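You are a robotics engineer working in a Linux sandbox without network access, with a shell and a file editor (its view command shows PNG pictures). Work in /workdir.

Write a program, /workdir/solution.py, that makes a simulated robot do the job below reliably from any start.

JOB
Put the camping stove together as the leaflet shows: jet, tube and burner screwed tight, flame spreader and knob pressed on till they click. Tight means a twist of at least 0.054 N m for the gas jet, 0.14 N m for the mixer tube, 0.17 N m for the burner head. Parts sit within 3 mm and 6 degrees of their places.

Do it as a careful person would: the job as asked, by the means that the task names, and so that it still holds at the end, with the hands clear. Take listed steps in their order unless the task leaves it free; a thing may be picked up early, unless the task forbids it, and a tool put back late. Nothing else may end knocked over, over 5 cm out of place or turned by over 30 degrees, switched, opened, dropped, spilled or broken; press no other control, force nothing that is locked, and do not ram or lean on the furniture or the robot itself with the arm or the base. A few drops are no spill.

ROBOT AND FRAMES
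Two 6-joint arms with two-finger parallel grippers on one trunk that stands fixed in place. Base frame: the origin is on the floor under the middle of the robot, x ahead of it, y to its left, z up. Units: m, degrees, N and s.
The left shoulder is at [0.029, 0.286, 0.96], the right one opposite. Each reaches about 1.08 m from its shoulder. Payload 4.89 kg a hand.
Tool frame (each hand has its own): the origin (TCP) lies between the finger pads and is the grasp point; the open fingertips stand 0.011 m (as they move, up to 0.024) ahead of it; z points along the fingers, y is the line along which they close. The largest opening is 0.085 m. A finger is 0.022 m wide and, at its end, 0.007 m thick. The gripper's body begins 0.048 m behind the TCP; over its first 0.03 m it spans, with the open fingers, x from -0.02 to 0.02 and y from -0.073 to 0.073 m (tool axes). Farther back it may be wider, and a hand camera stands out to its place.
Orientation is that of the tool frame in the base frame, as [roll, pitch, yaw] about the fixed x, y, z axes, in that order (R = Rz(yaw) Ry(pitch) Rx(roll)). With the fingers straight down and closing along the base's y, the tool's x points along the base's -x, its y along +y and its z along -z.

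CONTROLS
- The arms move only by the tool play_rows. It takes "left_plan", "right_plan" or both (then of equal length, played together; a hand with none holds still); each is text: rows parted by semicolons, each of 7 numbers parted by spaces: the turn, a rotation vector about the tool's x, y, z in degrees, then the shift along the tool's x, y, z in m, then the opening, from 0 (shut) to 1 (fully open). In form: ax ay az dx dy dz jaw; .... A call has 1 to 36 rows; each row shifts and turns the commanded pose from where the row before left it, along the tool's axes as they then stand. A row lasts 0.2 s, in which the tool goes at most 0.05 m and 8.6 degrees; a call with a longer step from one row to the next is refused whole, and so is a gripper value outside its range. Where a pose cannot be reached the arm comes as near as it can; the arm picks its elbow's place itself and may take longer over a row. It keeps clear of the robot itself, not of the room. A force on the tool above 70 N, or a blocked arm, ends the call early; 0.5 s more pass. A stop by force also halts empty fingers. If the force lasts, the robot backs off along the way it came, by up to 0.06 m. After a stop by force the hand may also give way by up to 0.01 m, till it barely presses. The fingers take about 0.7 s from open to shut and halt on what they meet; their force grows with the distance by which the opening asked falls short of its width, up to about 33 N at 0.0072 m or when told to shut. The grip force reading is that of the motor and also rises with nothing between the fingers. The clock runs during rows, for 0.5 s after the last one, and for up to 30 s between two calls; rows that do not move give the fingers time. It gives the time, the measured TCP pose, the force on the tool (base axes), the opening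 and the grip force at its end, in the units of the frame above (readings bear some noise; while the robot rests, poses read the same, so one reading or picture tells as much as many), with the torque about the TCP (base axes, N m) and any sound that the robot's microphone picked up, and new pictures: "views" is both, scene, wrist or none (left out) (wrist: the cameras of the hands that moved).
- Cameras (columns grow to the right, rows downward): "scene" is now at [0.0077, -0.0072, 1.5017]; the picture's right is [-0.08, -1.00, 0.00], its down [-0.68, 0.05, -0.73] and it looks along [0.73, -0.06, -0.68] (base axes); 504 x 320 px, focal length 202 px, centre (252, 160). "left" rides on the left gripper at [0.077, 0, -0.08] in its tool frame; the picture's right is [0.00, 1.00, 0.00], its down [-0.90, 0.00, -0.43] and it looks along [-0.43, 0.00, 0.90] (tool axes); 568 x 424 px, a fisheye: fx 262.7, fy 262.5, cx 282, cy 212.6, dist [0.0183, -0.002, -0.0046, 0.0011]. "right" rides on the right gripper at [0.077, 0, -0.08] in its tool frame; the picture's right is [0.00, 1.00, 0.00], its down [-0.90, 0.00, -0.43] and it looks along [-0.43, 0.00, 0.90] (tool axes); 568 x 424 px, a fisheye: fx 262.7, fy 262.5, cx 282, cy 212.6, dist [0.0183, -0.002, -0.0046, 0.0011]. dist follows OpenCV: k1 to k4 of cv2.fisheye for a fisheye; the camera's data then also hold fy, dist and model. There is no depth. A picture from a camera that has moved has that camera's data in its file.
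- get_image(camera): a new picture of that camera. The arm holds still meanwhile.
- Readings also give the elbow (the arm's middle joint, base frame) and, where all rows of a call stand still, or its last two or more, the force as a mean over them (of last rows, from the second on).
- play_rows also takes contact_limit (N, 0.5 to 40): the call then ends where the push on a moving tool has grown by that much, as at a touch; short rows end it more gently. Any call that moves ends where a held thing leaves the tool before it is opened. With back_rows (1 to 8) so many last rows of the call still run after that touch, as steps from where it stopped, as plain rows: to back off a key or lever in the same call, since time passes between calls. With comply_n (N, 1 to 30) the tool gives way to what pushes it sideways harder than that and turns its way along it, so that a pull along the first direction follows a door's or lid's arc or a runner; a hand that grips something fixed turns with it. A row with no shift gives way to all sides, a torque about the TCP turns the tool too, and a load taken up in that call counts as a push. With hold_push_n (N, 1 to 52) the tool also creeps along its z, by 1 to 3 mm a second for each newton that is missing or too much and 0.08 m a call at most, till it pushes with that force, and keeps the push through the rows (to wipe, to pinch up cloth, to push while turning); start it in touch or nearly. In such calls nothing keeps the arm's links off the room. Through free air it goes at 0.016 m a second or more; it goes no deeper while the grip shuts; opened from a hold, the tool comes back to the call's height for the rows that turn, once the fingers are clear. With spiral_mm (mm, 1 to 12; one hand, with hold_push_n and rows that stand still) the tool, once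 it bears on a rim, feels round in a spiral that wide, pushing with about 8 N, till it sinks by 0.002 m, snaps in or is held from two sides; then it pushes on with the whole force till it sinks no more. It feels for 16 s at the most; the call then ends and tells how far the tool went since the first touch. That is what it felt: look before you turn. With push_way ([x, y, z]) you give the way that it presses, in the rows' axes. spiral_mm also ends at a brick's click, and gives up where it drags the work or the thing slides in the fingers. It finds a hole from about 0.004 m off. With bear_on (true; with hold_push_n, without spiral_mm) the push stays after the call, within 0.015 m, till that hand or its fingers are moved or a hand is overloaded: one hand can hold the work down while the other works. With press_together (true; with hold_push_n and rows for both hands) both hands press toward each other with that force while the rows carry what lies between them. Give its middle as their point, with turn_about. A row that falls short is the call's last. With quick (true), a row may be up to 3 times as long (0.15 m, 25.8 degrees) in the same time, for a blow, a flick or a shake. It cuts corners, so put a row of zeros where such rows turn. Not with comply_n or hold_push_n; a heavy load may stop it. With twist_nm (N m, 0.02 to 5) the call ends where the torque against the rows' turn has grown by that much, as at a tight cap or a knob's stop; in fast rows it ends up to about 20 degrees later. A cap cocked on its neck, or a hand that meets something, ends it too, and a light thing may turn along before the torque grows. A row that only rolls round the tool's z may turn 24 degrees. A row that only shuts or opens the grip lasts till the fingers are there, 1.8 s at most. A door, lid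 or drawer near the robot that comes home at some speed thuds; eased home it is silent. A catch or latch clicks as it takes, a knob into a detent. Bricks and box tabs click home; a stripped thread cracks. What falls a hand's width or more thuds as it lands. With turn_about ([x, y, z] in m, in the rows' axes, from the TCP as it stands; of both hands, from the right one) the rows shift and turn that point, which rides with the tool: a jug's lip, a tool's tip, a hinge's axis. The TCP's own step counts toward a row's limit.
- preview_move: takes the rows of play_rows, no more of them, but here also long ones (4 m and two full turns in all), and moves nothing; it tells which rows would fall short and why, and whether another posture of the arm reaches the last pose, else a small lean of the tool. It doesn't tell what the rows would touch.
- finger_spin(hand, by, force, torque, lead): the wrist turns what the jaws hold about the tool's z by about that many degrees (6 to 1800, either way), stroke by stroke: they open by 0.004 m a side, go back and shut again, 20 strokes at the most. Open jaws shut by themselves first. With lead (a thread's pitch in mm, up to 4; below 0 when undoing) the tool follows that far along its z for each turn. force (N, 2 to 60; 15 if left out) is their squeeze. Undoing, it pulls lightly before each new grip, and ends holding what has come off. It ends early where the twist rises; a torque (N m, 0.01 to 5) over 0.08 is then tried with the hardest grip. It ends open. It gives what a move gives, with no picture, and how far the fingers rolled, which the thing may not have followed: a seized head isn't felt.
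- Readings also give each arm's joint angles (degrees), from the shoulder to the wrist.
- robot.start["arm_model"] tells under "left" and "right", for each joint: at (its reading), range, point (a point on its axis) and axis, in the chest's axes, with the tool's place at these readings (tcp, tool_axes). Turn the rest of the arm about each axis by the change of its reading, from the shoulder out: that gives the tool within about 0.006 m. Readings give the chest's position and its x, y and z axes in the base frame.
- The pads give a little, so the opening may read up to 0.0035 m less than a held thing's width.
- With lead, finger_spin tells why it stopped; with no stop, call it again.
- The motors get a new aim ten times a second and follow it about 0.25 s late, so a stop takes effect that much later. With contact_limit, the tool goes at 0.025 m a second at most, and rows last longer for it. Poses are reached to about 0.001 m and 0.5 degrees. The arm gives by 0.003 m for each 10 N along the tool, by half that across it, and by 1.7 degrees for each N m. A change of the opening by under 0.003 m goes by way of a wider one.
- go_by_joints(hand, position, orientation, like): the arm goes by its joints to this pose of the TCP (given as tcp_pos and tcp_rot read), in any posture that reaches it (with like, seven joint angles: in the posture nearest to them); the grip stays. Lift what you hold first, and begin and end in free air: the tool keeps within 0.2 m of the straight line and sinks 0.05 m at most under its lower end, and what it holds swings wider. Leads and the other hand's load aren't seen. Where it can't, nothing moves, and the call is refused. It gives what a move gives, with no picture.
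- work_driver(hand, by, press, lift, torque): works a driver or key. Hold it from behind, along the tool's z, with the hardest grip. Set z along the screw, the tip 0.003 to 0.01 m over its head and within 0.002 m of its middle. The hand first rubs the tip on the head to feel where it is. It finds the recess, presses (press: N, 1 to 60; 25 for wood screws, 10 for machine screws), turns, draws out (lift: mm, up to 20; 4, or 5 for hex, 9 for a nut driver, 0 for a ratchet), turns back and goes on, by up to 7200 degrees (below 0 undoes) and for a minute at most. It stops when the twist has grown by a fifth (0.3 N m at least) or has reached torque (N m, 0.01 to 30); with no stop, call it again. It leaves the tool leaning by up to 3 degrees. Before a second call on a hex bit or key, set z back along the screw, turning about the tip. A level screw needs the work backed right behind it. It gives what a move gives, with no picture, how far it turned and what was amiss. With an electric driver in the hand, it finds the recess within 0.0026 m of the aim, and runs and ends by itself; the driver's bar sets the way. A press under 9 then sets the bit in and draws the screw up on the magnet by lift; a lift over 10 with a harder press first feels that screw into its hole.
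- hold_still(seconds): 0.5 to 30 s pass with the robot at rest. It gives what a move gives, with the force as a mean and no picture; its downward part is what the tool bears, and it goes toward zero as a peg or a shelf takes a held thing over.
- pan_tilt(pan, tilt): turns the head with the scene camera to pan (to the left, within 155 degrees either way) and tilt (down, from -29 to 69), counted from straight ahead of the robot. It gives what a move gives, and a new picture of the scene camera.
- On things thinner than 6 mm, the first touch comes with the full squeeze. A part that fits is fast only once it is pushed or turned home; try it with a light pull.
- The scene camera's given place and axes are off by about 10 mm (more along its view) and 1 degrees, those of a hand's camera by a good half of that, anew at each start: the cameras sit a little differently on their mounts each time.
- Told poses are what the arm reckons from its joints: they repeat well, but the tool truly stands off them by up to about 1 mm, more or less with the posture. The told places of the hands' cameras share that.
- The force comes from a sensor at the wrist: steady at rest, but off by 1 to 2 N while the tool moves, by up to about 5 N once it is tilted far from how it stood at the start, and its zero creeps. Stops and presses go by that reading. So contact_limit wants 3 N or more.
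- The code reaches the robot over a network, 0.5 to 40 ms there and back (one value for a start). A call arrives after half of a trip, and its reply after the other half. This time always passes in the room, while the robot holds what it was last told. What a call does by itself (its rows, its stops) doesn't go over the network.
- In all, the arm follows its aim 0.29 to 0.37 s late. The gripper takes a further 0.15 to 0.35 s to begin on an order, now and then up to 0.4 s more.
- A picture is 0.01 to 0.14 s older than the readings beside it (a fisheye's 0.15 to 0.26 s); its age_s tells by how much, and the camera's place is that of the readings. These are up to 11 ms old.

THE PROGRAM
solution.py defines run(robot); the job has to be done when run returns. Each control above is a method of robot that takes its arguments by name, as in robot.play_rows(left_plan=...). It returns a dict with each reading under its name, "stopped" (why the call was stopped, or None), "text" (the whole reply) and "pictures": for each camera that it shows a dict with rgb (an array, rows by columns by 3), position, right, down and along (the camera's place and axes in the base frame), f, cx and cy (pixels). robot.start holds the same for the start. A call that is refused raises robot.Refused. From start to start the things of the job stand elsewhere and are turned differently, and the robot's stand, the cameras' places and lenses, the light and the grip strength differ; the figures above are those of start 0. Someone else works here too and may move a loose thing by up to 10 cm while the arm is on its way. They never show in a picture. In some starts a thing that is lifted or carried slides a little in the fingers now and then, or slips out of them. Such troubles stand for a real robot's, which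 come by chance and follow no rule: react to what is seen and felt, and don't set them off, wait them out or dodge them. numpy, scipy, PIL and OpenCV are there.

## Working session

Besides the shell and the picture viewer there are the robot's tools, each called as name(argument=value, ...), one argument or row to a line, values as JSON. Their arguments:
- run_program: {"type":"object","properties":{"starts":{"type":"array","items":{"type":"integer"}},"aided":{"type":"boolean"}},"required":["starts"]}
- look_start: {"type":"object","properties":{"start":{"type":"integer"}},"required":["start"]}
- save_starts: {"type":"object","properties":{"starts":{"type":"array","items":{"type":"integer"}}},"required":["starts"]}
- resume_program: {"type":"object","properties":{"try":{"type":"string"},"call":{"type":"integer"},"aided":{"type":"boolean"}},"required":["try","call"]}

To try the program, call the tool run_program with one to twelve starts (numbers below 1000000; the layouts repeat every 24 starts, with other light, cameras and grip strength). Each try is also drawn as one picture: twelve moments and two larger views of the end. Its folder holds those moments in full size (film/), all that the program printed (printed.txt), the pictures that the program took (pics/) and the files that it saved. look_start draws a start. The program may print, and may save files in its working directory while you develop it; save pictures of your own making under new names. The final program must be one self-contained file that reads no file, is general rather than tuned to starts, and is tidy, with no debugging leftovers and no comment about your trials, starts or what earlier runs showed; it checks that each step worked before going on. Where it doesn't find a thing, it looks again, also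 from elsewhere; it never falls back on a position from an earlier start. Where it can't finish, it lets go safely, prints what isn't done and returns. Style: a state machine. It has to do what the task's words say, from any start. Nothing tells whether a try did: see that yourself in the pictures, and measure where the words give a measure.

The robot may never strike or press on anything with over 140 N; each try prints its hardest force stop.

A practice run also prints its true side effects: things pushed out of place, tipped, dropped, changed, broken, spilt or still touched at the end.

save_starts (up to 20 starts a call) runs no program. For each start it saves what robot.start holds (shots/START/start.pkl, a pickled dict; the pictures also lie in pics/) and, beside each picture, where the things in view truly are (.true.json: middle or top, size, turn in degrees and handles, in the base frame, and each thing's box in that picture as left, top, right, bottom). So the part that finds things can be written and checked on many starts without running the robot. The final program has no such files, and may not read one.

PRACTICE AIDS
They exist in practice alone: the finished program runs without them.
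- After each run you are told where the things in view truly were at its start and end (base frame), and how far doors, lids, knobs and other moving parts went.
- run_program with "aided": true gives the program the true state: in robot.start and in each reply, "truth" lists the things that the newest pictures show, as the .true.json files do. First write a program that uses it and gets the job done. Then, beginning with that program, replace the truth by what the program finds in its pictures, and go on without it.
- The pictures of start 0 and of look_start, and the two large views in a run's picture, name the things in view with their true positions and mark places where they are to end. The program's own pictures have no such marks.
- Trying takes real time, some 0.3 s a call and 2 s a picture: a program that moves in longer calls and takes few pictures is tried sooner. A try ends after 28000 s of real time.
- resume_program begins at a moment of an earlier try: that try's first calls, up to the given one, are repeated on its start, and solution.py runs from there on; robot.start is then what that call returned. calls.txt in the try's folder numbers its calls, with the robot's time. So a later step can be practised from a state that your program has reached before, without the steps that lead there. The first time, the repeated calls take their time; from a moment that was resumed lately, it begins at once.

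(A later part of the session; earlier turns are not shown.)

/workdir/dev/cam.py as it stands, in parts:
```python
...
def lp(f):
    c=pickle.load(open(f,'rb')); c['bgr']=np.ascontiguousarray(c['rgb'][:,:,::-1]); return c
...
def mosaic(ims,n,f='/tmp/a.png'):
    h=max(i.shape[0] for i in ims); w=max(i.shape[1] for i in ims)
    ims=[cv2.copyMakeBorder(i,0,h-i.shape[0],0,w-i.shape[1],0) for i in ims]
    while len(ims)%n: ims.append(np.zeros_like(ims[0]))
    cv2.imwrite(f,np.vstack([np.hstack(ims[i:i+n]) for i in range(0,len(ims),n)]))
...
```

```bash
cd /workdir; ls; ls runs dev
```

```text
dev
pics
runs
shots
solution.py
start0
tab.py
dev:
ba0.py
base0.py
cam.py
debug.py
e1.py
e2.py
e3.py
e4.py
e5.py
e5lib.py
e6.py
he0.npy
l.sh
motion.py

runs:
002_start1
004_start0
005_start0
006_start0
007_start19
008_start19
009_start19
010_start19
011_start19
012_start19
```

```bash
cd /workdir; cat dev/motion.py; cat dev/debug.py
```

```text
import numpy as np
from scipy.spatial.transform import Rotation

UP = np.array([0.0, 0.0, 1.0])
FLIP = np.diag([-1.0, 1.0, -1.0])
FULL_OPENING = 0.0852


class Trouble(Exception):
    """A step went otherwise than planned."""


def unit(v):
    return v / np.maximum(np.linalg.norm(v, axis=-1, keepdims=True), 1e-12)


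def wrap(degrees):
    return (degrees + 180.0) % 360.0 - 180.0


def heading(degrees):
    return np.array([np.cos(np.radians(degrees)), np.sin(np.radians(degrees)), 0.0])


def bearing(v):
    return np.degrees(np.arctan2(v[1], v[0]))


def tool(yaw, lean=0.0, side=0.0):
    """Tool axes: fingers down, tipped by `lean` toward the heading `yaw` and by `side` across it."""
    return Rotation.from_euler('ZYX', [yaw, -lean, side], degrees=True).as_matrix() @ FLIP


def finger_reach(width):
    """How far the fingertips stand ahead of the TCP at this opening."""
    return np.sqrt(0.05715 ** 2 - (width / 2 - 0.0053) ** 2) - 0.0324


class Arm:
    """One arm: what it can reach, and moves in the base frame."""

    UPPER_AND_FOREARM, WRIST_LINK, WRIST_TO_TCP, WRIST_OFFSET = 0.8168, 0.1002, 0.2419, 0.134

    def __init__(self, robot, name):
        self.robot, self.name = robot, name
        self.sign = 1 if name == 'left' else -1
        self.shoulder = np.add(robot.start['chest position'], robot.start['arm_model'][name]['point'][0])
        self.reply = robot.start
        self.opening = FULL_OPENING
        self.aim = self.pose()

    def read(self, what):
        return np.array(self.reply[f'{self.name}_{what}'])

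    def pose(self):
        return self.read('tcp_pos'), Rotation.from_euler('xyz', self.read('tcp_rot'), degrees=True).as_matrix()

    def plane(self, p, R):
        """Heading of the vertical plane in which the arm folds to reach a pose."""
        wrist = p - self.WRIST_TO_TCP * R[:, 2] - self.shoulder
        return bearing(wrist) + self.sign * np.degrees(np.arcsin(self.WRIST_OFFSET / np.hypot(*wrist[:2])))

    def angles(self, p, R):
        """Yaw, lean and side of tool axes, with the yaw counted within the wrist's range."""
        yaw, lean, side = Rotation.from_matrix(R @ FLIP).as_euler('ZYX', degrees=True)
        plane = self.plane(p, R)
        return np.array([plane + wrap(yaw - plane), -lean, side])

    def slack(self, p, R):
        """How much farther the arm could stretch at this pose, and its wrist's roll there."""
        plane = self.plane(p, R)
        across = heading(plane + 90)
        link = unit(np.cross(R[:, 2], across))
        wrist = p - self.WRIST_TO_TCP * R[:, 2] - self.WRIST_LINK * link - self.shoulder
        roll = np.degrees(np.arctan2(R[:, 1] @ link, -R[:, 0] @ link))
        return self.UPPER_AND_FOREARM - np.hypot(wrist @ heading(plane), wrist[2]), roll

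    def reaches(self, p, R, margin=0.004):
        slack, roll = self.slack(p, R)
        return slack > margin and abs(roll) < 168 and abs(R[:, 2] @ heading(self.plane(p, R) + 90)) < 0.92

    def play(self, rows, **options):
        plan = ';'.join(' '.join(f'{v:.6f}' for v in row) for row in rows)
        self.reply = self.robot.play_rows(**{self.name + '_plan': plan}, **options)
        return self.reply['stopped']

    def row(self, turn=(0, 0, 0), shift=(0, 0, 0), opening=None):
        return [*turn, *shift, np.clip((self.opening if opening is None else opening) / FULL_OPENING, 0, 1)]

    def follow(self, poses, rest=1, **options):
        """Steps through closely spaced poses; returns why it was stopped, or None."""
        rows = []
        for p, R in poses:
            p0, R0 = self.aim
            rows.append(self.row(Rotation.from_matrix(R0.T @ R).as_rotvec(degrees=True), R0.T @ (p - p0)))
            self.aim = p, R
        rows += [self.row()] * rest
        for first in range(0, len(rows), 36):
            stopped = self.play(rows[first:first + 36], **options)
            if stopped or 'out of reach' in self.reply['text']:
                self.aim = self.pose()
                return stopped or 'out of reach'
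        if np.linalg.norm(self.pose()[0] - self.aim[0]) > 0.0015:
            self.aim = self.pose()
        return None

    def line(self, start, end, step=0.04):
        a, b = self.angles(*start), self.angles(*end)
        count = int(np.ceil(max(np.linalg.norm(end[0] - start[0]) / step, np.linalg.norm(b - a) / 7.5, 1)))
        return [(start[0] + (end[0] - start[0]) * k, tool(*(a + (b - a) * k))) for k in np.arange(1, count + 1) / count]

    def move(self, *waypoints, step=0.04, **options):
        poses = [self.aim]
        for waypoint in waypoints:
            poses += self.line(poses[-1], waypoint, step)
        stopped = self.follow(poses[1:], **options)
        if stopped:
            raise Trouble(f'{self.name} arm: {stopped}')

    def feel(self, way, force=5):
        """Creeps along `way`; tells whether it touched something."""
        p, R = self.aim
        stopped = self.follow(self.line(self.aim, (p + way, R), 0.003), rest=0, contact_limit=force)
        if stopped and 'as much as was asked' not in stopped:
            raise Trouble(f'{self.name} arm: {stopped}')
        return bool(stopped)

    def grip(self, opening):
        self.opening = opening
        self.play([self.row()])
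        return float(self.read('width'))

import pickle
LOG=open('log.txt','w')
def log(*a):
    print(*a,file=LOG,flush=True)
KNOWN=('time_s','left_','right_','chest','head pan','left joints','right joints','stopped')
TRUTH={}
def note(r):
    for t in r.get('truth') or []: TRUTH[t['name']]=t
class Spy:
    def __init__(s,robot):
        s.r=robot; s.start=robot.start; s.Refused=robot.Refused; s.n=0; note(robot.start)
    def __getattr__(s,name):
        def f(**kw):
            r=getattr(s.r,name)(**kw); s.n+=1; note(r)
            h='left' if 'left_plan' in kw or kw.get('hand')=='left' else 'right' if 'right_plan' in kw or kw.get('hand')=='right' else None
            if h and name!='preview_move':
                o=' '.join(f'{k[:7]}={v}' for k,v in kw.items() if not k.endswith('plan'))
                ex=' | '.join(l for l in r['text'].split('\n') if not l.startswith(KNOWN))
                j=lambda k:','.join(str(v) for v in r[h+'_'+k])
                log(f"#{s.n} {h[0].upper()} {r['time_s']} {o} p={j('tcp_pos')} r={j('tcp_rot')} F={j('wrist_force')} Tz={r[h+'_wrist_torque'][2]} w={r[h+'_width']} g={r[h+'_grasp_force']}",(r['stopped'] or '').replace('the force on the tool changed by as much as was asked','TOUCH').split(';')[0][:110],ex[:200])
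            return r
        return f
```

```bash
cd /workdir; cat dev/e5lib.py; cat dev/e6.py; cat dev/cam.py
```

```text
PARTS={'priming dish':(0.048,0.009,0.002),'air collar':(0.03,0.014,0.005),'wind guard':(0.058,0.018,0.008),'gas jet':(0.012,0.019,0.009),'mixer tube':(0.022,0.046,0.018),
'wick ring':(0.037,0.01,0.002),'burner head':(0.037,0.03,0.019),'flame spreader':(0.03,0.022,0.013),'valve knob':(0.026,0.018,0.008)}
TOP={'priming dish':0.789,'wick ring':0.789,'gas jet':0.789,'mixer tube':0.803,'air collar':0.828,'wind guard':0.828,'burner head':0.83,'flame spreader':0.848,'valve knob':0.785}
A=np.array
def park(a): a.move((A([0.62,0.33*a.sign,0.95]),tool(0)))
def pic(a,name=None):
    r=a.robot.get_image(camera=a.name)
    if name:
        c=r['pictures'][a.name]; c['tcp']={a.name:a.pose()}; c['width']={a.name:float(a.read('width'))}; c['truth']=r.get('truth')
        pickle.dump(c,open(name+'.pkl','wb'))
def show(n):
    t=TRUTH[n]; u=TRUTH['stove base']
    log('TRUTH',n,t['centre'],t['yaw'],t['tilt'],t['foot_top_z'],'base',u['centre'],u['yaw'])
def post():
    u=TRUTH['stove base']
    return A([*u['centre'][:2],0])+0.006*heading(u['yaw']+90),u['yaw']+90
def tighten(a,n,goal):
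    p,R=a.pose()
    for i in range(40):
        a.play([a.row((0,0,3))]+[a.row()]*2,hold_push_n=10)
        if abs(a.read('wrist_torque')[2])>goal: break
    pic(a); show(n)
def screw(a,n,stop,goal):
    w=PARTS[n][0]; total=0; z0=a.pose()[0][2]
    for i in range(8):
        r0=a.slack(*a.pose())[1]; deg=min(160-r0,300); k=int(np.ceil(deg/16))
        st=a.play([a.row((0,0,deg/k))]*k,hold_push_n=4,twist_nm=stop)
        total-=r0-a.slack(*a.pose())[1]; log('total',total,a.slack(*a.pose()),a.read('joint angles'))
        if st: break
        p,R=a.pose(); a.aim=(p-0.003*UP,R); a.opening=w+0.01
        a.play([a.row(shift=(0,0,-0.003)),a.row()]+[a.row((0,0,-300/13))]*13)
        a.grip(0)
    tighten(a,n,goal)
def leave(a,w,lift=0.0):
    a.aim=a.pose(); a.opening=w+0.012
    a.play([a.row(shift=(0,0,-lift)),a.row(),a.row()])
    p,R=a.aim; a.move((A([p[0],p[1],0.905]),R))
def fit(arms,T,n):
    log('==',n)
    w,hh,gz=PARTS[n]; p=A(T[n]['centre']); z0=p[2]-hh/2
    a=arms['left' if p[1]>0 else 'right']; off=gz+finger_reach(w); R=tool(0)
    a.opening=w+0.02
    a.move((A([p[0],p[1],0.91]),R),(A([p[0],p[1],z0+off+0.015]),R))
    a.move((A([p[0],p[1],z0+off]),R),step=0.008)
    got=a.grip(w-0.004 if n=='wick ring' else 0)
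    if got<w-0.0038: raise Trouble('missed')
    P,yaw=post()
    if n=='valve knob': P=P-0.08*heading(yaw)
    a.move((A([p[0],p[1],0.91]),R),(P+0.91*UP,R),(P+(TOP[n]+0.005+off)*UP,R))
    pic(a,n[-4:]+'0')
    a.feel(-0.055*UP); pic(a,n[-4:]+'1'); show(n); log('foot',a.pose()[0][2]-off)
    lift=0
    if n=='gas jet': screw(a,n,0.05,0.10); lift=0.004
    if n=='mixer tube': screw(a,n,0.08,0.22); lift=0.004
    if n=='burner head': screw(a,n,0.08,0.26); lift=0.004
    if n in('flame spreader','valve knob'):
        for f in (5,10,15,20,30):
            a.play([a.row()]*4,hold_push_n=f)
            if 'click' in a.reply['text']: break
        pic(a); show(n); lift=0.006
    leave(a,w,lift); pic(a,n[-4:]+'2'); show(n)
    park(a)
def support(arms,k):
    a=arms['right']; P,yaw=post(); log('== support',k)
    lean=(0,0,-11)[k]; turn=(60,-60,180)[k]; slot=(-120,120,0)[k]
    R0=tool(0,lean); R1=tool(turn+yaw,lean); fr=finger_reach(0.003)
    src=A([0.867,-0.111-0.052*k,0.845])
    at=lambda p,R:(p-fr*R[:,2],R)
    a.opening=0.02
    a.move(at(src+0.05*UP,R0)); a.move(at(src,R0),step=0.015); pic(a,f'sup{k}a')
    a.grip(0)
    dst=P+0.06*heading(yaw+slot)+(src[2]+0.036)*UP
    a.move(at(src+0.025*UP,R0),step=0.008); pic(a,f'sup{k}b')
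    hi=0.13 if k else 0.06
    a.move(at(src+0.06*UP,R0),at(dst+0.024*UP+0.04*heading(-90)*(k==2)+0.03*heading(180)*(k==1),R1)) if k==0 else None
    if k==1: a.move(at(src+0.06*UP,R0),at(A([0.72,-0.1,0.91]),tool(-60)),at(A([0.72,0.08,0.91]),tool(-60)),at(dst+0.015*UP,R1))
    if k==2: a.move(at(src+0.045*UP,R0),at(A([0.85,-0.2,0.89]),tool(90,lean)),at(A([0.91,-0.12,0.89]),tool(178,lean)),at(dst+0.005*UP,R1))
    a.move(at(dst,R1)); pic(a,f'sup{k}c')
    a.feel(-0.04*UP); log('foot',(a.pose()[0]+fr*R1[:,2])[2]-src[2]+0.751)
    leave(a,0.003); pic(a,f'sup{k}d')
    log([ (t['centre'],t['yaw'],t['tilt'],t['foot_top_z']) for t in a.robot.get_image(camera='scene')['truth'] if t['name']=='pot support'])
def run(robot):
    robot=Spy(robot)
    arms={h:Arm(robot,h) for h in ('left','right')}
    a=arms['right']; P,yaw=post(); a.opening=0.045
    a.move((P+0.915*UP,tool(110,0)),(P+0.915*UP,tool(20))); a.grip(0); pic(a,'f8'); show('flame spreader')
    a.feel(-0.04*UP)
    for f in (5,10,15,20,30,40):
        a.play([a.row()]*4,hold_push_n=f)
        if 'click' in a.reply['text']: break
    a.aim=a.pose(); a.move((P+0.915*UP,tool(20))); pic(a); show('flame spreader')
    fit(arms,dict(TRUTH),'valve knob')
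    for k in range(3): support(arms,k)
import numpy as np, cv2, json
def load(f):
    d=json.load(open(f.replace('.png','.json')))
    d={k:(np.array(v) if isinstance(v,list) else v) for k,v in d.items()}
    d['bgr']=cv2.imread(f); d['rgb']=d['bgr'][:,:,::-1]
    return d
def axes(c):
    M=np.array([c['right'],c['down'],c['along']],float)
    u,_,vt=np.linalg.svd(M); return u@vt
def project(c,P):
    q=(np.asarray(P,float)-c['position'])@axes(c).T
    if c.get('model')=='fisheye':
        r=np.hypot(q[...,0],q[...,1]); th=np.arctan2(r,q[...,2]); k=c['dist']; t2=th*th
        s=th*(1+t2*(k[0]+t2*(k[1]+t2*(k[2]+t2*k[3]))))/np.maximum(r,1e-12)
        return np.stack([c['cx']+c['f']*q[...,0]*s, c['cy']+c['fy']*q[...,1]*s],-1)
    return np.stack([c['cx']+c['f']*q[...,0]/q[...,2], c['cy']+c['f']*q[...,1]/q[...,2]],-1)
def ray(c,uv):
    uv=np.asarray(uv,float)
    if c.get('model')=='fisheye':
        x=(uv[...,0]-c['cx'])/c['f']; y=(uv[...,1]-c['cy'])/c['fy']; d=np.hypot(x,y); th=d.copy(); k=c['dist']
        for _ in range(8):
            t2=th*th; th=d/(1+t2*(k[0]+t2*(k[1]+t2*(k[2]+t2*k[3]))))
        s=np.sin(th)/np.maximum(d,1e-12)
        q=np.stack([x*s,y*s,np.cos(th)],-1)
    else:
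        q=np.stack([(uv[...,0]-c['cx'])/c['f'],(uv[...,1]-c['cy'])/c['f'],np.ones(uv.shape[:-1])],-1)
        q/=np.linalg.norm(q,axis=-1,keepdims=True)
    return q@axes(c)
def plane_view(c,o,ex,ey,w,h,res):
    u,v=np.meshgrid((np.arange(int(w/res))+.5)*res-w/2,(np.arange(int(h/res))+.5)*res-h/2)
    P=np.asarray(o)+u[...,None]*np.asarray(ex)+v[...,None]*np.asarray(ey)
    m=project(c,P).astype(np.float32)
    return cv2.remap(np.ascontiguousarray(c['bgr']),m[...,0],m[...,1],cv2.INTER_CUBIC)
def look_view(c,o,w,h,res,up=(0,0,1)):
    d=np.asarray(o)-c['position']; d/=np.linalg.norm(d)
    ex=np.cross(d,up); ex/=np.linalg.norm(ex); ey=np.cross(d,ex)
    return plane_view(c,o,ex,ey,w,h,res)
import pickle,glob
def lp(f):
    c=pickle.load(open(f,'rb')); c['bgr']=np.ascontiguousarray(c['rgb'][:,:,::-1]); return c
def last(): return sorted(glob.glob('/workdir/runs/*'),key=lambda s:int(s.split('/')[-1].split('_')[0]))[-1]
def mosaic(ims,n,f='/tmp/a.png'):
    h=max(i.shape[0] for i in ims); w=max(i.shape[1] for i in ims)
    ims=[cv2.copyMakeBorder(i,0,h-i.shape[0],0,w-i.shape[1],0) for i in ims]
    while len(ims)%n: ims.append(np.zeros_like(ims[0]))
    cv2.imwrite(f,np.vstack([np.hstack(ims[i:i+n]) for i in range(0,len(ims),n)]))
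def grid(m,res,w,h,step=0.01,col=(0,255,0)):
    m=m.copy(); o=m.copy()
    for k in range(-40,41):
        x=int((k*step+w/2)/res); y=int((k*step+h/2)/res)
        cv2.line(o,(x,0),(x,m.shape[0]),col if k else (0,0,255),1); cv2.line(o,(0,y),(m.shape[1],y),col if k else (0,0,255),1)
    return cv2.addWeighted(m,.75,o,.25,0)
from scipy.spatial.transform import Rotation as Rot
def corrected(c,x):
    M=axes(c); d=dict(c)
    d['position']=c['position']+x[:3]@M
    M2=Rot.from_rotvec(x[3:6]).as_matrix().T@M
    d['right'],d['down'],d['along']=M2
    return d
```

resume_program(
  try="012_start19",
  call=155,
  aided=true,
)

```text
start 19: the program ran to its end; ended at 401 s after 71 calls; force stops 0; side effects: none; picture: runs/013_start19/film.png
truly, at the start (base frame, m): pot support middle [0.882, -0.111, 0.805], turned 180.0 degrees; pot support middle [0.882, -0.163, 0.805], turned 180.0 degrees; pot support middle [0.882, -0.215, 0.805], turned 180.0 degrees; priming dish middle [0.886, 0.167, 0.755], turned -125.0 degrees; wick ring middle [0.64, -0.121, 0.745], turned -24.0 degrees; air collar middle [0.673, 0.147, 0.747], turned -22.0 degrees; wind guard middle [0.932, 0.279, 0.749], turned -47.0 degrees; gas jet middle [0.724, 0.175, 0.76], turned -13.0 degrees; mixer tube middle [0.701, 0.074, 0.774], turned 54.0 degrees; burner head middle [0.786, -0.122, 0.766], turned -132.0 degrees; flame spreader middle [0.821, -0.295, 0.751], turned 95.0 degrees; valve knob middle [0.736, -0.196, 0.76], turned 81.0 degrees; stove base middle [0.824, 0.0, 0.77], turned -90.0 degrees; stove kit board middle [0.825, 0.0, 0.754], turned -90.0 degrees
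truly, at the end (base frame, m): pot support middle [0.806, -0.039, 0.816], turned -120.0 degrees; pot support middle [0.808, 0.039, 0.816], turned 120.0 degrees; pot support middle [0.877, -0.002, 0.816], turned 0.0 degrees; priming dish middle [0.83, -0.001, 0.771], turned -126.0 degrees; wick ring middle [0.831, 0.0, 0.774], turned -22.0 degrees; air collar middle [0.83, -0.001, 0.791], turned -30.0 degrees; wind guard middle [0.83, -0.001, 0.822], turned -54.0 degrees; mixer tube middle [0.831, 0.0, 0.804], turned 54.0 degrees; burner head middle [0.831, 0.0, 0.83], turned -163.0 degrees; flame spreader middle [0.831, 0.0, 0.847], turned 27.0 degrees; valve knob middle [0.753, 0.0, 0.783], turned 74.0 degrees; stove base middle [0.825, 0.0, 0.77], turned -90.0 degrees; stove kit board middle [0.825, 0.0, 0.754], turned -90.0 degrees; stove leaflet middle [1.091, -0.039, 0.873], turned -91.0 degrees
```

```bash
cd /workdir; d=$(ls -d runs/* | tail -1); grep -v '^#[0-9]* . [0-9.]*  p=.*g=0.[0-9.]*  $' $d/log.txt | cut -c1-330; ls $d $d/film
```

```text
#2 R 309.3  p=0.8301,0.0001,0.9151 r=180.0,-0.2,-160.2 F=0.0,-0.8,0.4 Tz=-0.01 w=0.0 g=34.3  
TRUTH flame spreader [0.83, 0.0, 0.848] 27.0 0 [0.837, 0.86] base [0.824, 0.0, 0.77] -90.0
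#4 R 312.6 contact=5 p=0.8302,0.0001,0.8825 r=180.0,-0.2,-160.2 F=-0.2,-0.7,1.5 Tz=0.0 w=0.0 g=33.6 stopped in row 14 (right hand): TOUCH heard: snap
#5 R 314.1 hold_pu=5 p=0.8302,0.0002,0.8825 r=180.0,-0.1,-160.2 F=-0.9,-1.2,5.7 Tz=0.0 w=0.0 g=32.5  
#6 R 315.5 hold_pu=10 p=0.8301,0.0002,0.8825 r=-180.0,0.1,-160.2 F=-1.3,-1.1,10.6 Tz=0.01 w=0.0 g=33.1  
#7 R 317.0 hold_pu=15 p=0.8301,0.0002,0.8824 r=-179.9,0.2,-160.1 F=-2.1,-1.4,15.3 Tz=0.01 w=0.0 g=32.7  
#8 R 318.4 hold_pu=20 p=0.8301,0.0002,0.8824 r=-179.9,0.3,-160.2 F=-3.0,-1.5,20.4 Tz=0.01 w=0.0 g=33.0  
#9 R 319.9 hold_pu=30 p=0.8301,0.0002,0.8824 r=-179.9,0.4,-160.2 F=-4.4,-2.2,29.1 Tz=0.01 w=0.0 g=32.4  
#10 R 321.4 hold_pu=40 p=0.8301,0.0003,0.8823 r=-179.9,0.6,-160.2 F=-6.7,-3.8,39.1 Tz=-0.01 w=0.0 g=32.4  
#11 R 322.4  p=0.83,-0.0007,0.8915 r=179.8,-0.6,-159.7 F=-0.3,-0.5,0.0 Tz=-0.01 w=0.0 g=34.7  
TRUTH flame spreader [0.83, 0.0, 0.847] 27.0 0 [0.836, 0.859] base [0.824, 0.0, 0.77] -90.0
== valve knob
#15 R 327.8  p=0.736,-0.194,0.7868 r=179.6,0.2,-179.8 F=-2.0,1.6,8.5 Tz=0.04 w=0.0252 g=43.4  
#16 R 331.0  p=0.7501,-0.0,0.822 r=180.0,0.0,-179.9 F=-0.1,-0.5,-0.5 Tz=0.0 w=0.0252 g=42.9  
#18 R 332.9 contact=5 p=0.7504,0.0004,0.8097 r=-179.9,0.1,-179.9 F=0.0,-0.1,1.2 Tz=0.05 w=0.0252 g=43.0 stopped in row 7 (right hand): TOUCH heard: snap
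TRUTH valve knob [0.752, 0.0, 0.783] 74.0 0 [0.774, 0.792] base [0.824, 0.0, 0.77] -90.0
foot 0.7774710983684125
#20 R 334.4 hold_pu=5 p=0.7504,0.0004,0.8097 r=-179.8,0.1,-179.9 F=-0.5,-0.1,4.7 Tz=0.04 w=0.0252 g=42.4  
#21 R 335.9 hold_pu=10 p=0.7504,0.0004,0.8097 r=-179.8,0.1,-179.9 F=-2.0,-1.1,10.7 Tz=0.03 w=0.0252 g=42.8  
#22 R 337.3 hold_pu=15 p=0.7503,0.0004,0.8097 r=-179.8,0.2,-179.9 F=-4.2,-1.8,16.4 Tz=0.01 w=0.0252 g=43.2  
#23 R 338.8 hold_pu=20 p=0.7504,0.0005,0.8097 r=-179.8,0.2,-179.9 F=-5.1,-2.5,19.8 Tz=0.01 w=0.0252 g=42.9  
#24 R 340.2 hold_pu=30 p=0.7504,0.0005,0.8096 r=-179.8,0.3,-179.9 F=-7.7,-4.2,29.6 Tz=0.01 w=0.0252 g=43.2  
TRUTH valve knob [0.753, 0.0, 0.783] 74.0 0 [0.774, 0.792] base [0.825, 0.0, 0.77] -90.0
TRUTH valve knob [0.753, 0.0, 0.783] 74.0 0 [0.774, 0.792] base [0.825, 0.0, 0.77] -90.0
== support 0
#33 R 351.2  p=0.867,-0.1114,0.8698 r=179.9,0.2,-179.9 F=0.4,0.4,0.1 Tz=0.0 w=0.0027 g=37.9  
#34 R 352.9  p=0.8672,-0.1112,0.894 r=-180.0,0.2,-179.9 F=-0.1,0.0,-1.3 Tz=-0.01 w=0.0027 g=37.8  
#36 R 355.6  p=0.8014,-0.0527,0.9294 r=180.0,0.0,-119.8 F=0.4,-0.9,0.1 Tz=-0.01 w=0.0027 g=37.9  
#37 R 356.6  p=0.8013,-0.0527,0.9055 r=180.0,0.0,-119.9 F=0.2,-0.2,0.0 Tz=0.0 w=0.0027 g=37.7  
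#39 R 359.3 contact=5 p=0.8005,-0.0528,0.8808 r=180.0,0.0,-119.9 F=-0.8,-0.3,1.0 Tz=0.01 w=0.0027 g=38.1 stopped in row 11 (right hand): TOUCH 
foot 0.7621764741532059
[([0.806, -0.039, 0.816], -120.0, 2, [0.762, 0.871]), ([0.882, -0.164, 0.805], 180.0, 3, [0.751, 0.859]), ([0.882, -0.216, 0.805], 180.0, 3, [0.751, 0.859])]
== support 1
#47 R 367.6  p=0.8674,-0.1625,0.8698 r=179.7,0.0,179.9 F=0.2,-0.5,0.6 Tz=-0.01 w=0.0027 g=37.7  
#48 R 369.3  p=0.8674,-0.1626,0.8941 r=179.8,0.0,179.9 F=0.2,0.2,-0.4 Tz=-0.02 w=0.0027 g=38.0  
#50 R 373.6  p=0.8012,0.0522,0.9198 r=179.9,0.1,120.0 F=-0.5,0.5,0.0 Tz=0.0 w=0.0027 g=37.9  
#51 R 374.6  p=0.801,0.0524,0.9049 r=179.9,0.1,120.0 F=0.2,0.6,0.0 Tz=0.01 w=0.0027 g=37.6  
#53 R 377.4 contact=5 p=0.8008,0.0526,0.8806 r=179.9,0.1,120.0 F=0.2,0.0,1.9 Tz=0.0 w=0.0027 g=37.2 stopped in row 11 (right hand): TOUCH 
foot 0.7619764741532059
[([0.806, -0.039, 0.816], -120.0, 2, [0.762, 0.871]), ([0.808, 0.039, 0.816], 120.0, 0, [0.762, 0.87]), ([0.882, -0.216, 0.805], 180.0, 3, [0.751, 0.859])]
== support 2
#61 R 385.9  p=0.8723,-0.2149,0.8687 r=179.8,-11.0,-179.9 F=-0.8,0.6,0.5 Tz=-0.01 w=0.0027 g=37.9  
#62 R 387.6  p=0.8723,-0.2151,0.8933 r=180.0,-11.0,-180.0 F=-0.3,-0.6,-0.7 Tz=-0.05 w=0.0027 g=37.7  
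#64 R 394.3  p=0.8869,0.0004,0.9096 r=-180.0,-11.0,0.0 F=0.3,0.1,-0.5 Tz=0.0 w=0.0027 g=38.0  
#65 R 395.3  p=0.8869,0.0004,0.9044 r=-180.0,-10.9,0.0 F=0.1,-0.5,0.4 Tz=0.02 w=0.0027 g=37.6  
#67 R 398.1 contact=5 p=0.8867,0.0001,0.8793 r=-180.0,-10.9,0.0 F=-0.6,-0.2,1.4 Tz=0.03 w=0.0027 g=38.2 stopped in row 11 (right hand): TOUCH 
foot 0.7611288776764606
[([0.806, -0.039, 0.816], -120.0, 2, [0.762, 0.871]), ([0.808, 0.039, 0.816], 120.0, 0, [0.762, 0.87]), ([0.877, -0.002, 0.816], 0.0, 2, [0.762, 0.87])]
runs/013_start19:
calls.txt
f8.pkl
film
film.png
knob0.pkl
knob1.pkl
knob2.pkl
log.txt
pics
printed.txt
solution.py
sup0a.pkl
sup0b.pkl
sup0c.pkl
sup0d.pkl
sup1a.pkl
sup1b.pkl
sup1c.pkl
sup1d.pkl
sup2a.pkl
sup2b.pkl
sup2c.pkl
sup2d.pkl

runs/013_start19/film:
00_265s.png
01_280s.png
02_298s.png
03_314s.png
04_331s.png
05_350s.png
06_350s.png
07_362s.png
08_380s.png
09_401s.png
10_401s.png
11_401s.png
```

View /workdir/runs/013_start19/film.png

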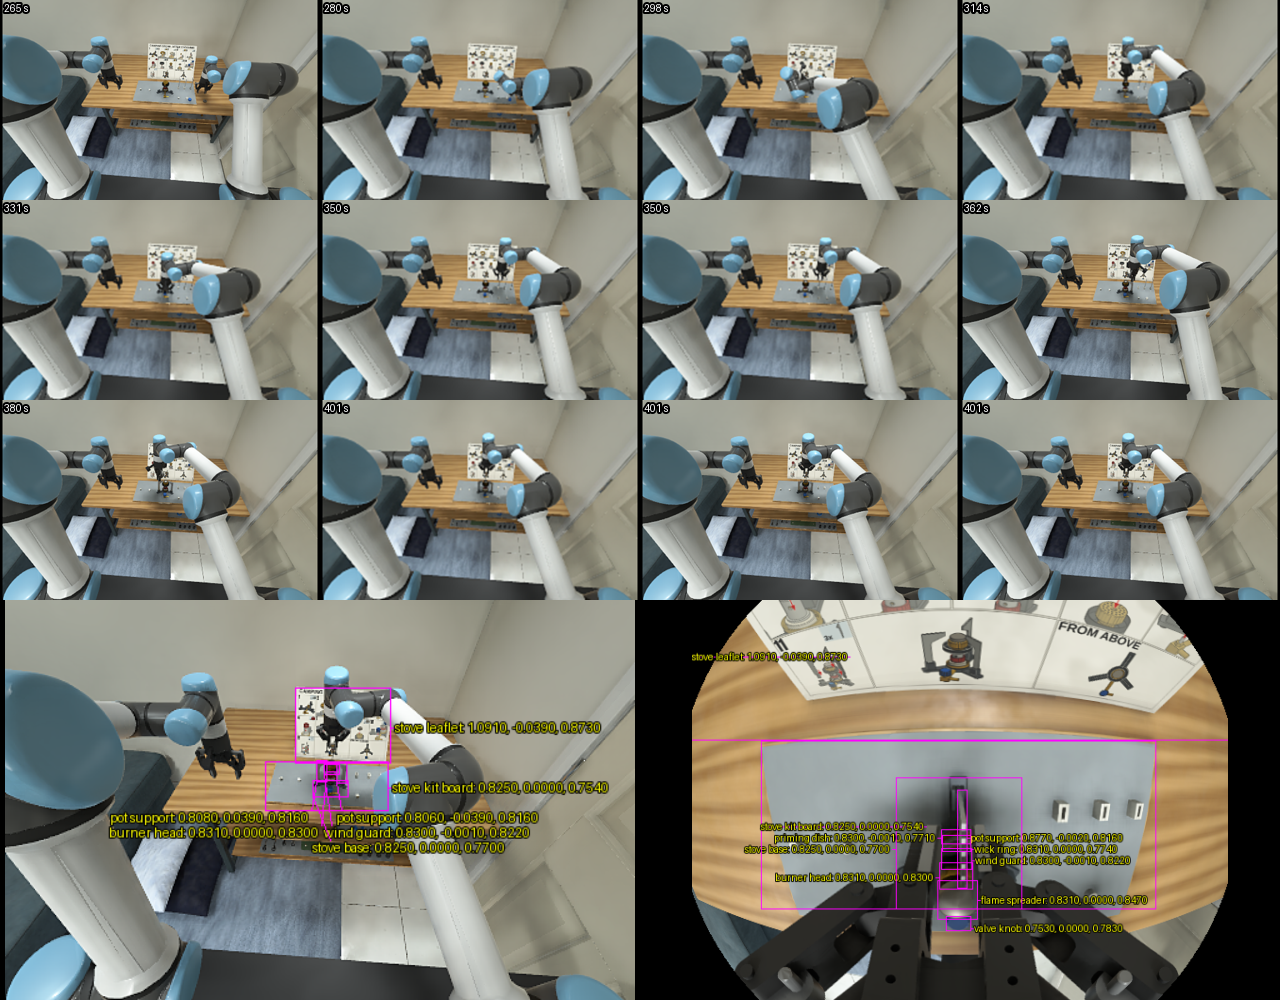

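```bash
cd /workdir
cd dev; python3 -c "
from cam import *
d='/workdir/runs/013_start19/'
ims=[cv2.rotate(lp(d+n+'.pkl')['bgr'],cv2.ROTATE_180) for n in ['knob0','knob1','sup0a','sup0b','sup0c','sup1c']]
mosaic(ims,3)
"; cat ../runs/013_start19/calls.txt | sed -n '150,180p' | cut -c1-150
```

```text
150 298.2 s play_rows
151 298.2 s get_image
152 299.7 s play_rows
153 299.7 s get_image
154 301.0 s play_rows
155 303.6 s play_rows
156 307.8 s play_rows
157 309.3 s play_rows
158 309.3 s get_image
159 312.6 s play_rows
160 314.1 s play_rows
161 315.5 s play_rows
162 317.0 s play_rows
163 318.4 s play_rows
164 319.9 s play_rows
165 321.4 s play_rows
166 322.4 s play_rows
167 322.4 s get_image
168 325.1 s play_rows
169 326.3 s play_rows
170 327.8 s play_rows
171 331.0 s play_rows
172 331.0 s get_image
173 332.9 s play_rows
174 332.9 s get_image
175 334.4 s play_rows
176 335.9 s play_rows
177 337.3 s play_rows
178 338.8 s play_rows
179 340.2 s play_rows
180 340.2 s get_image
```

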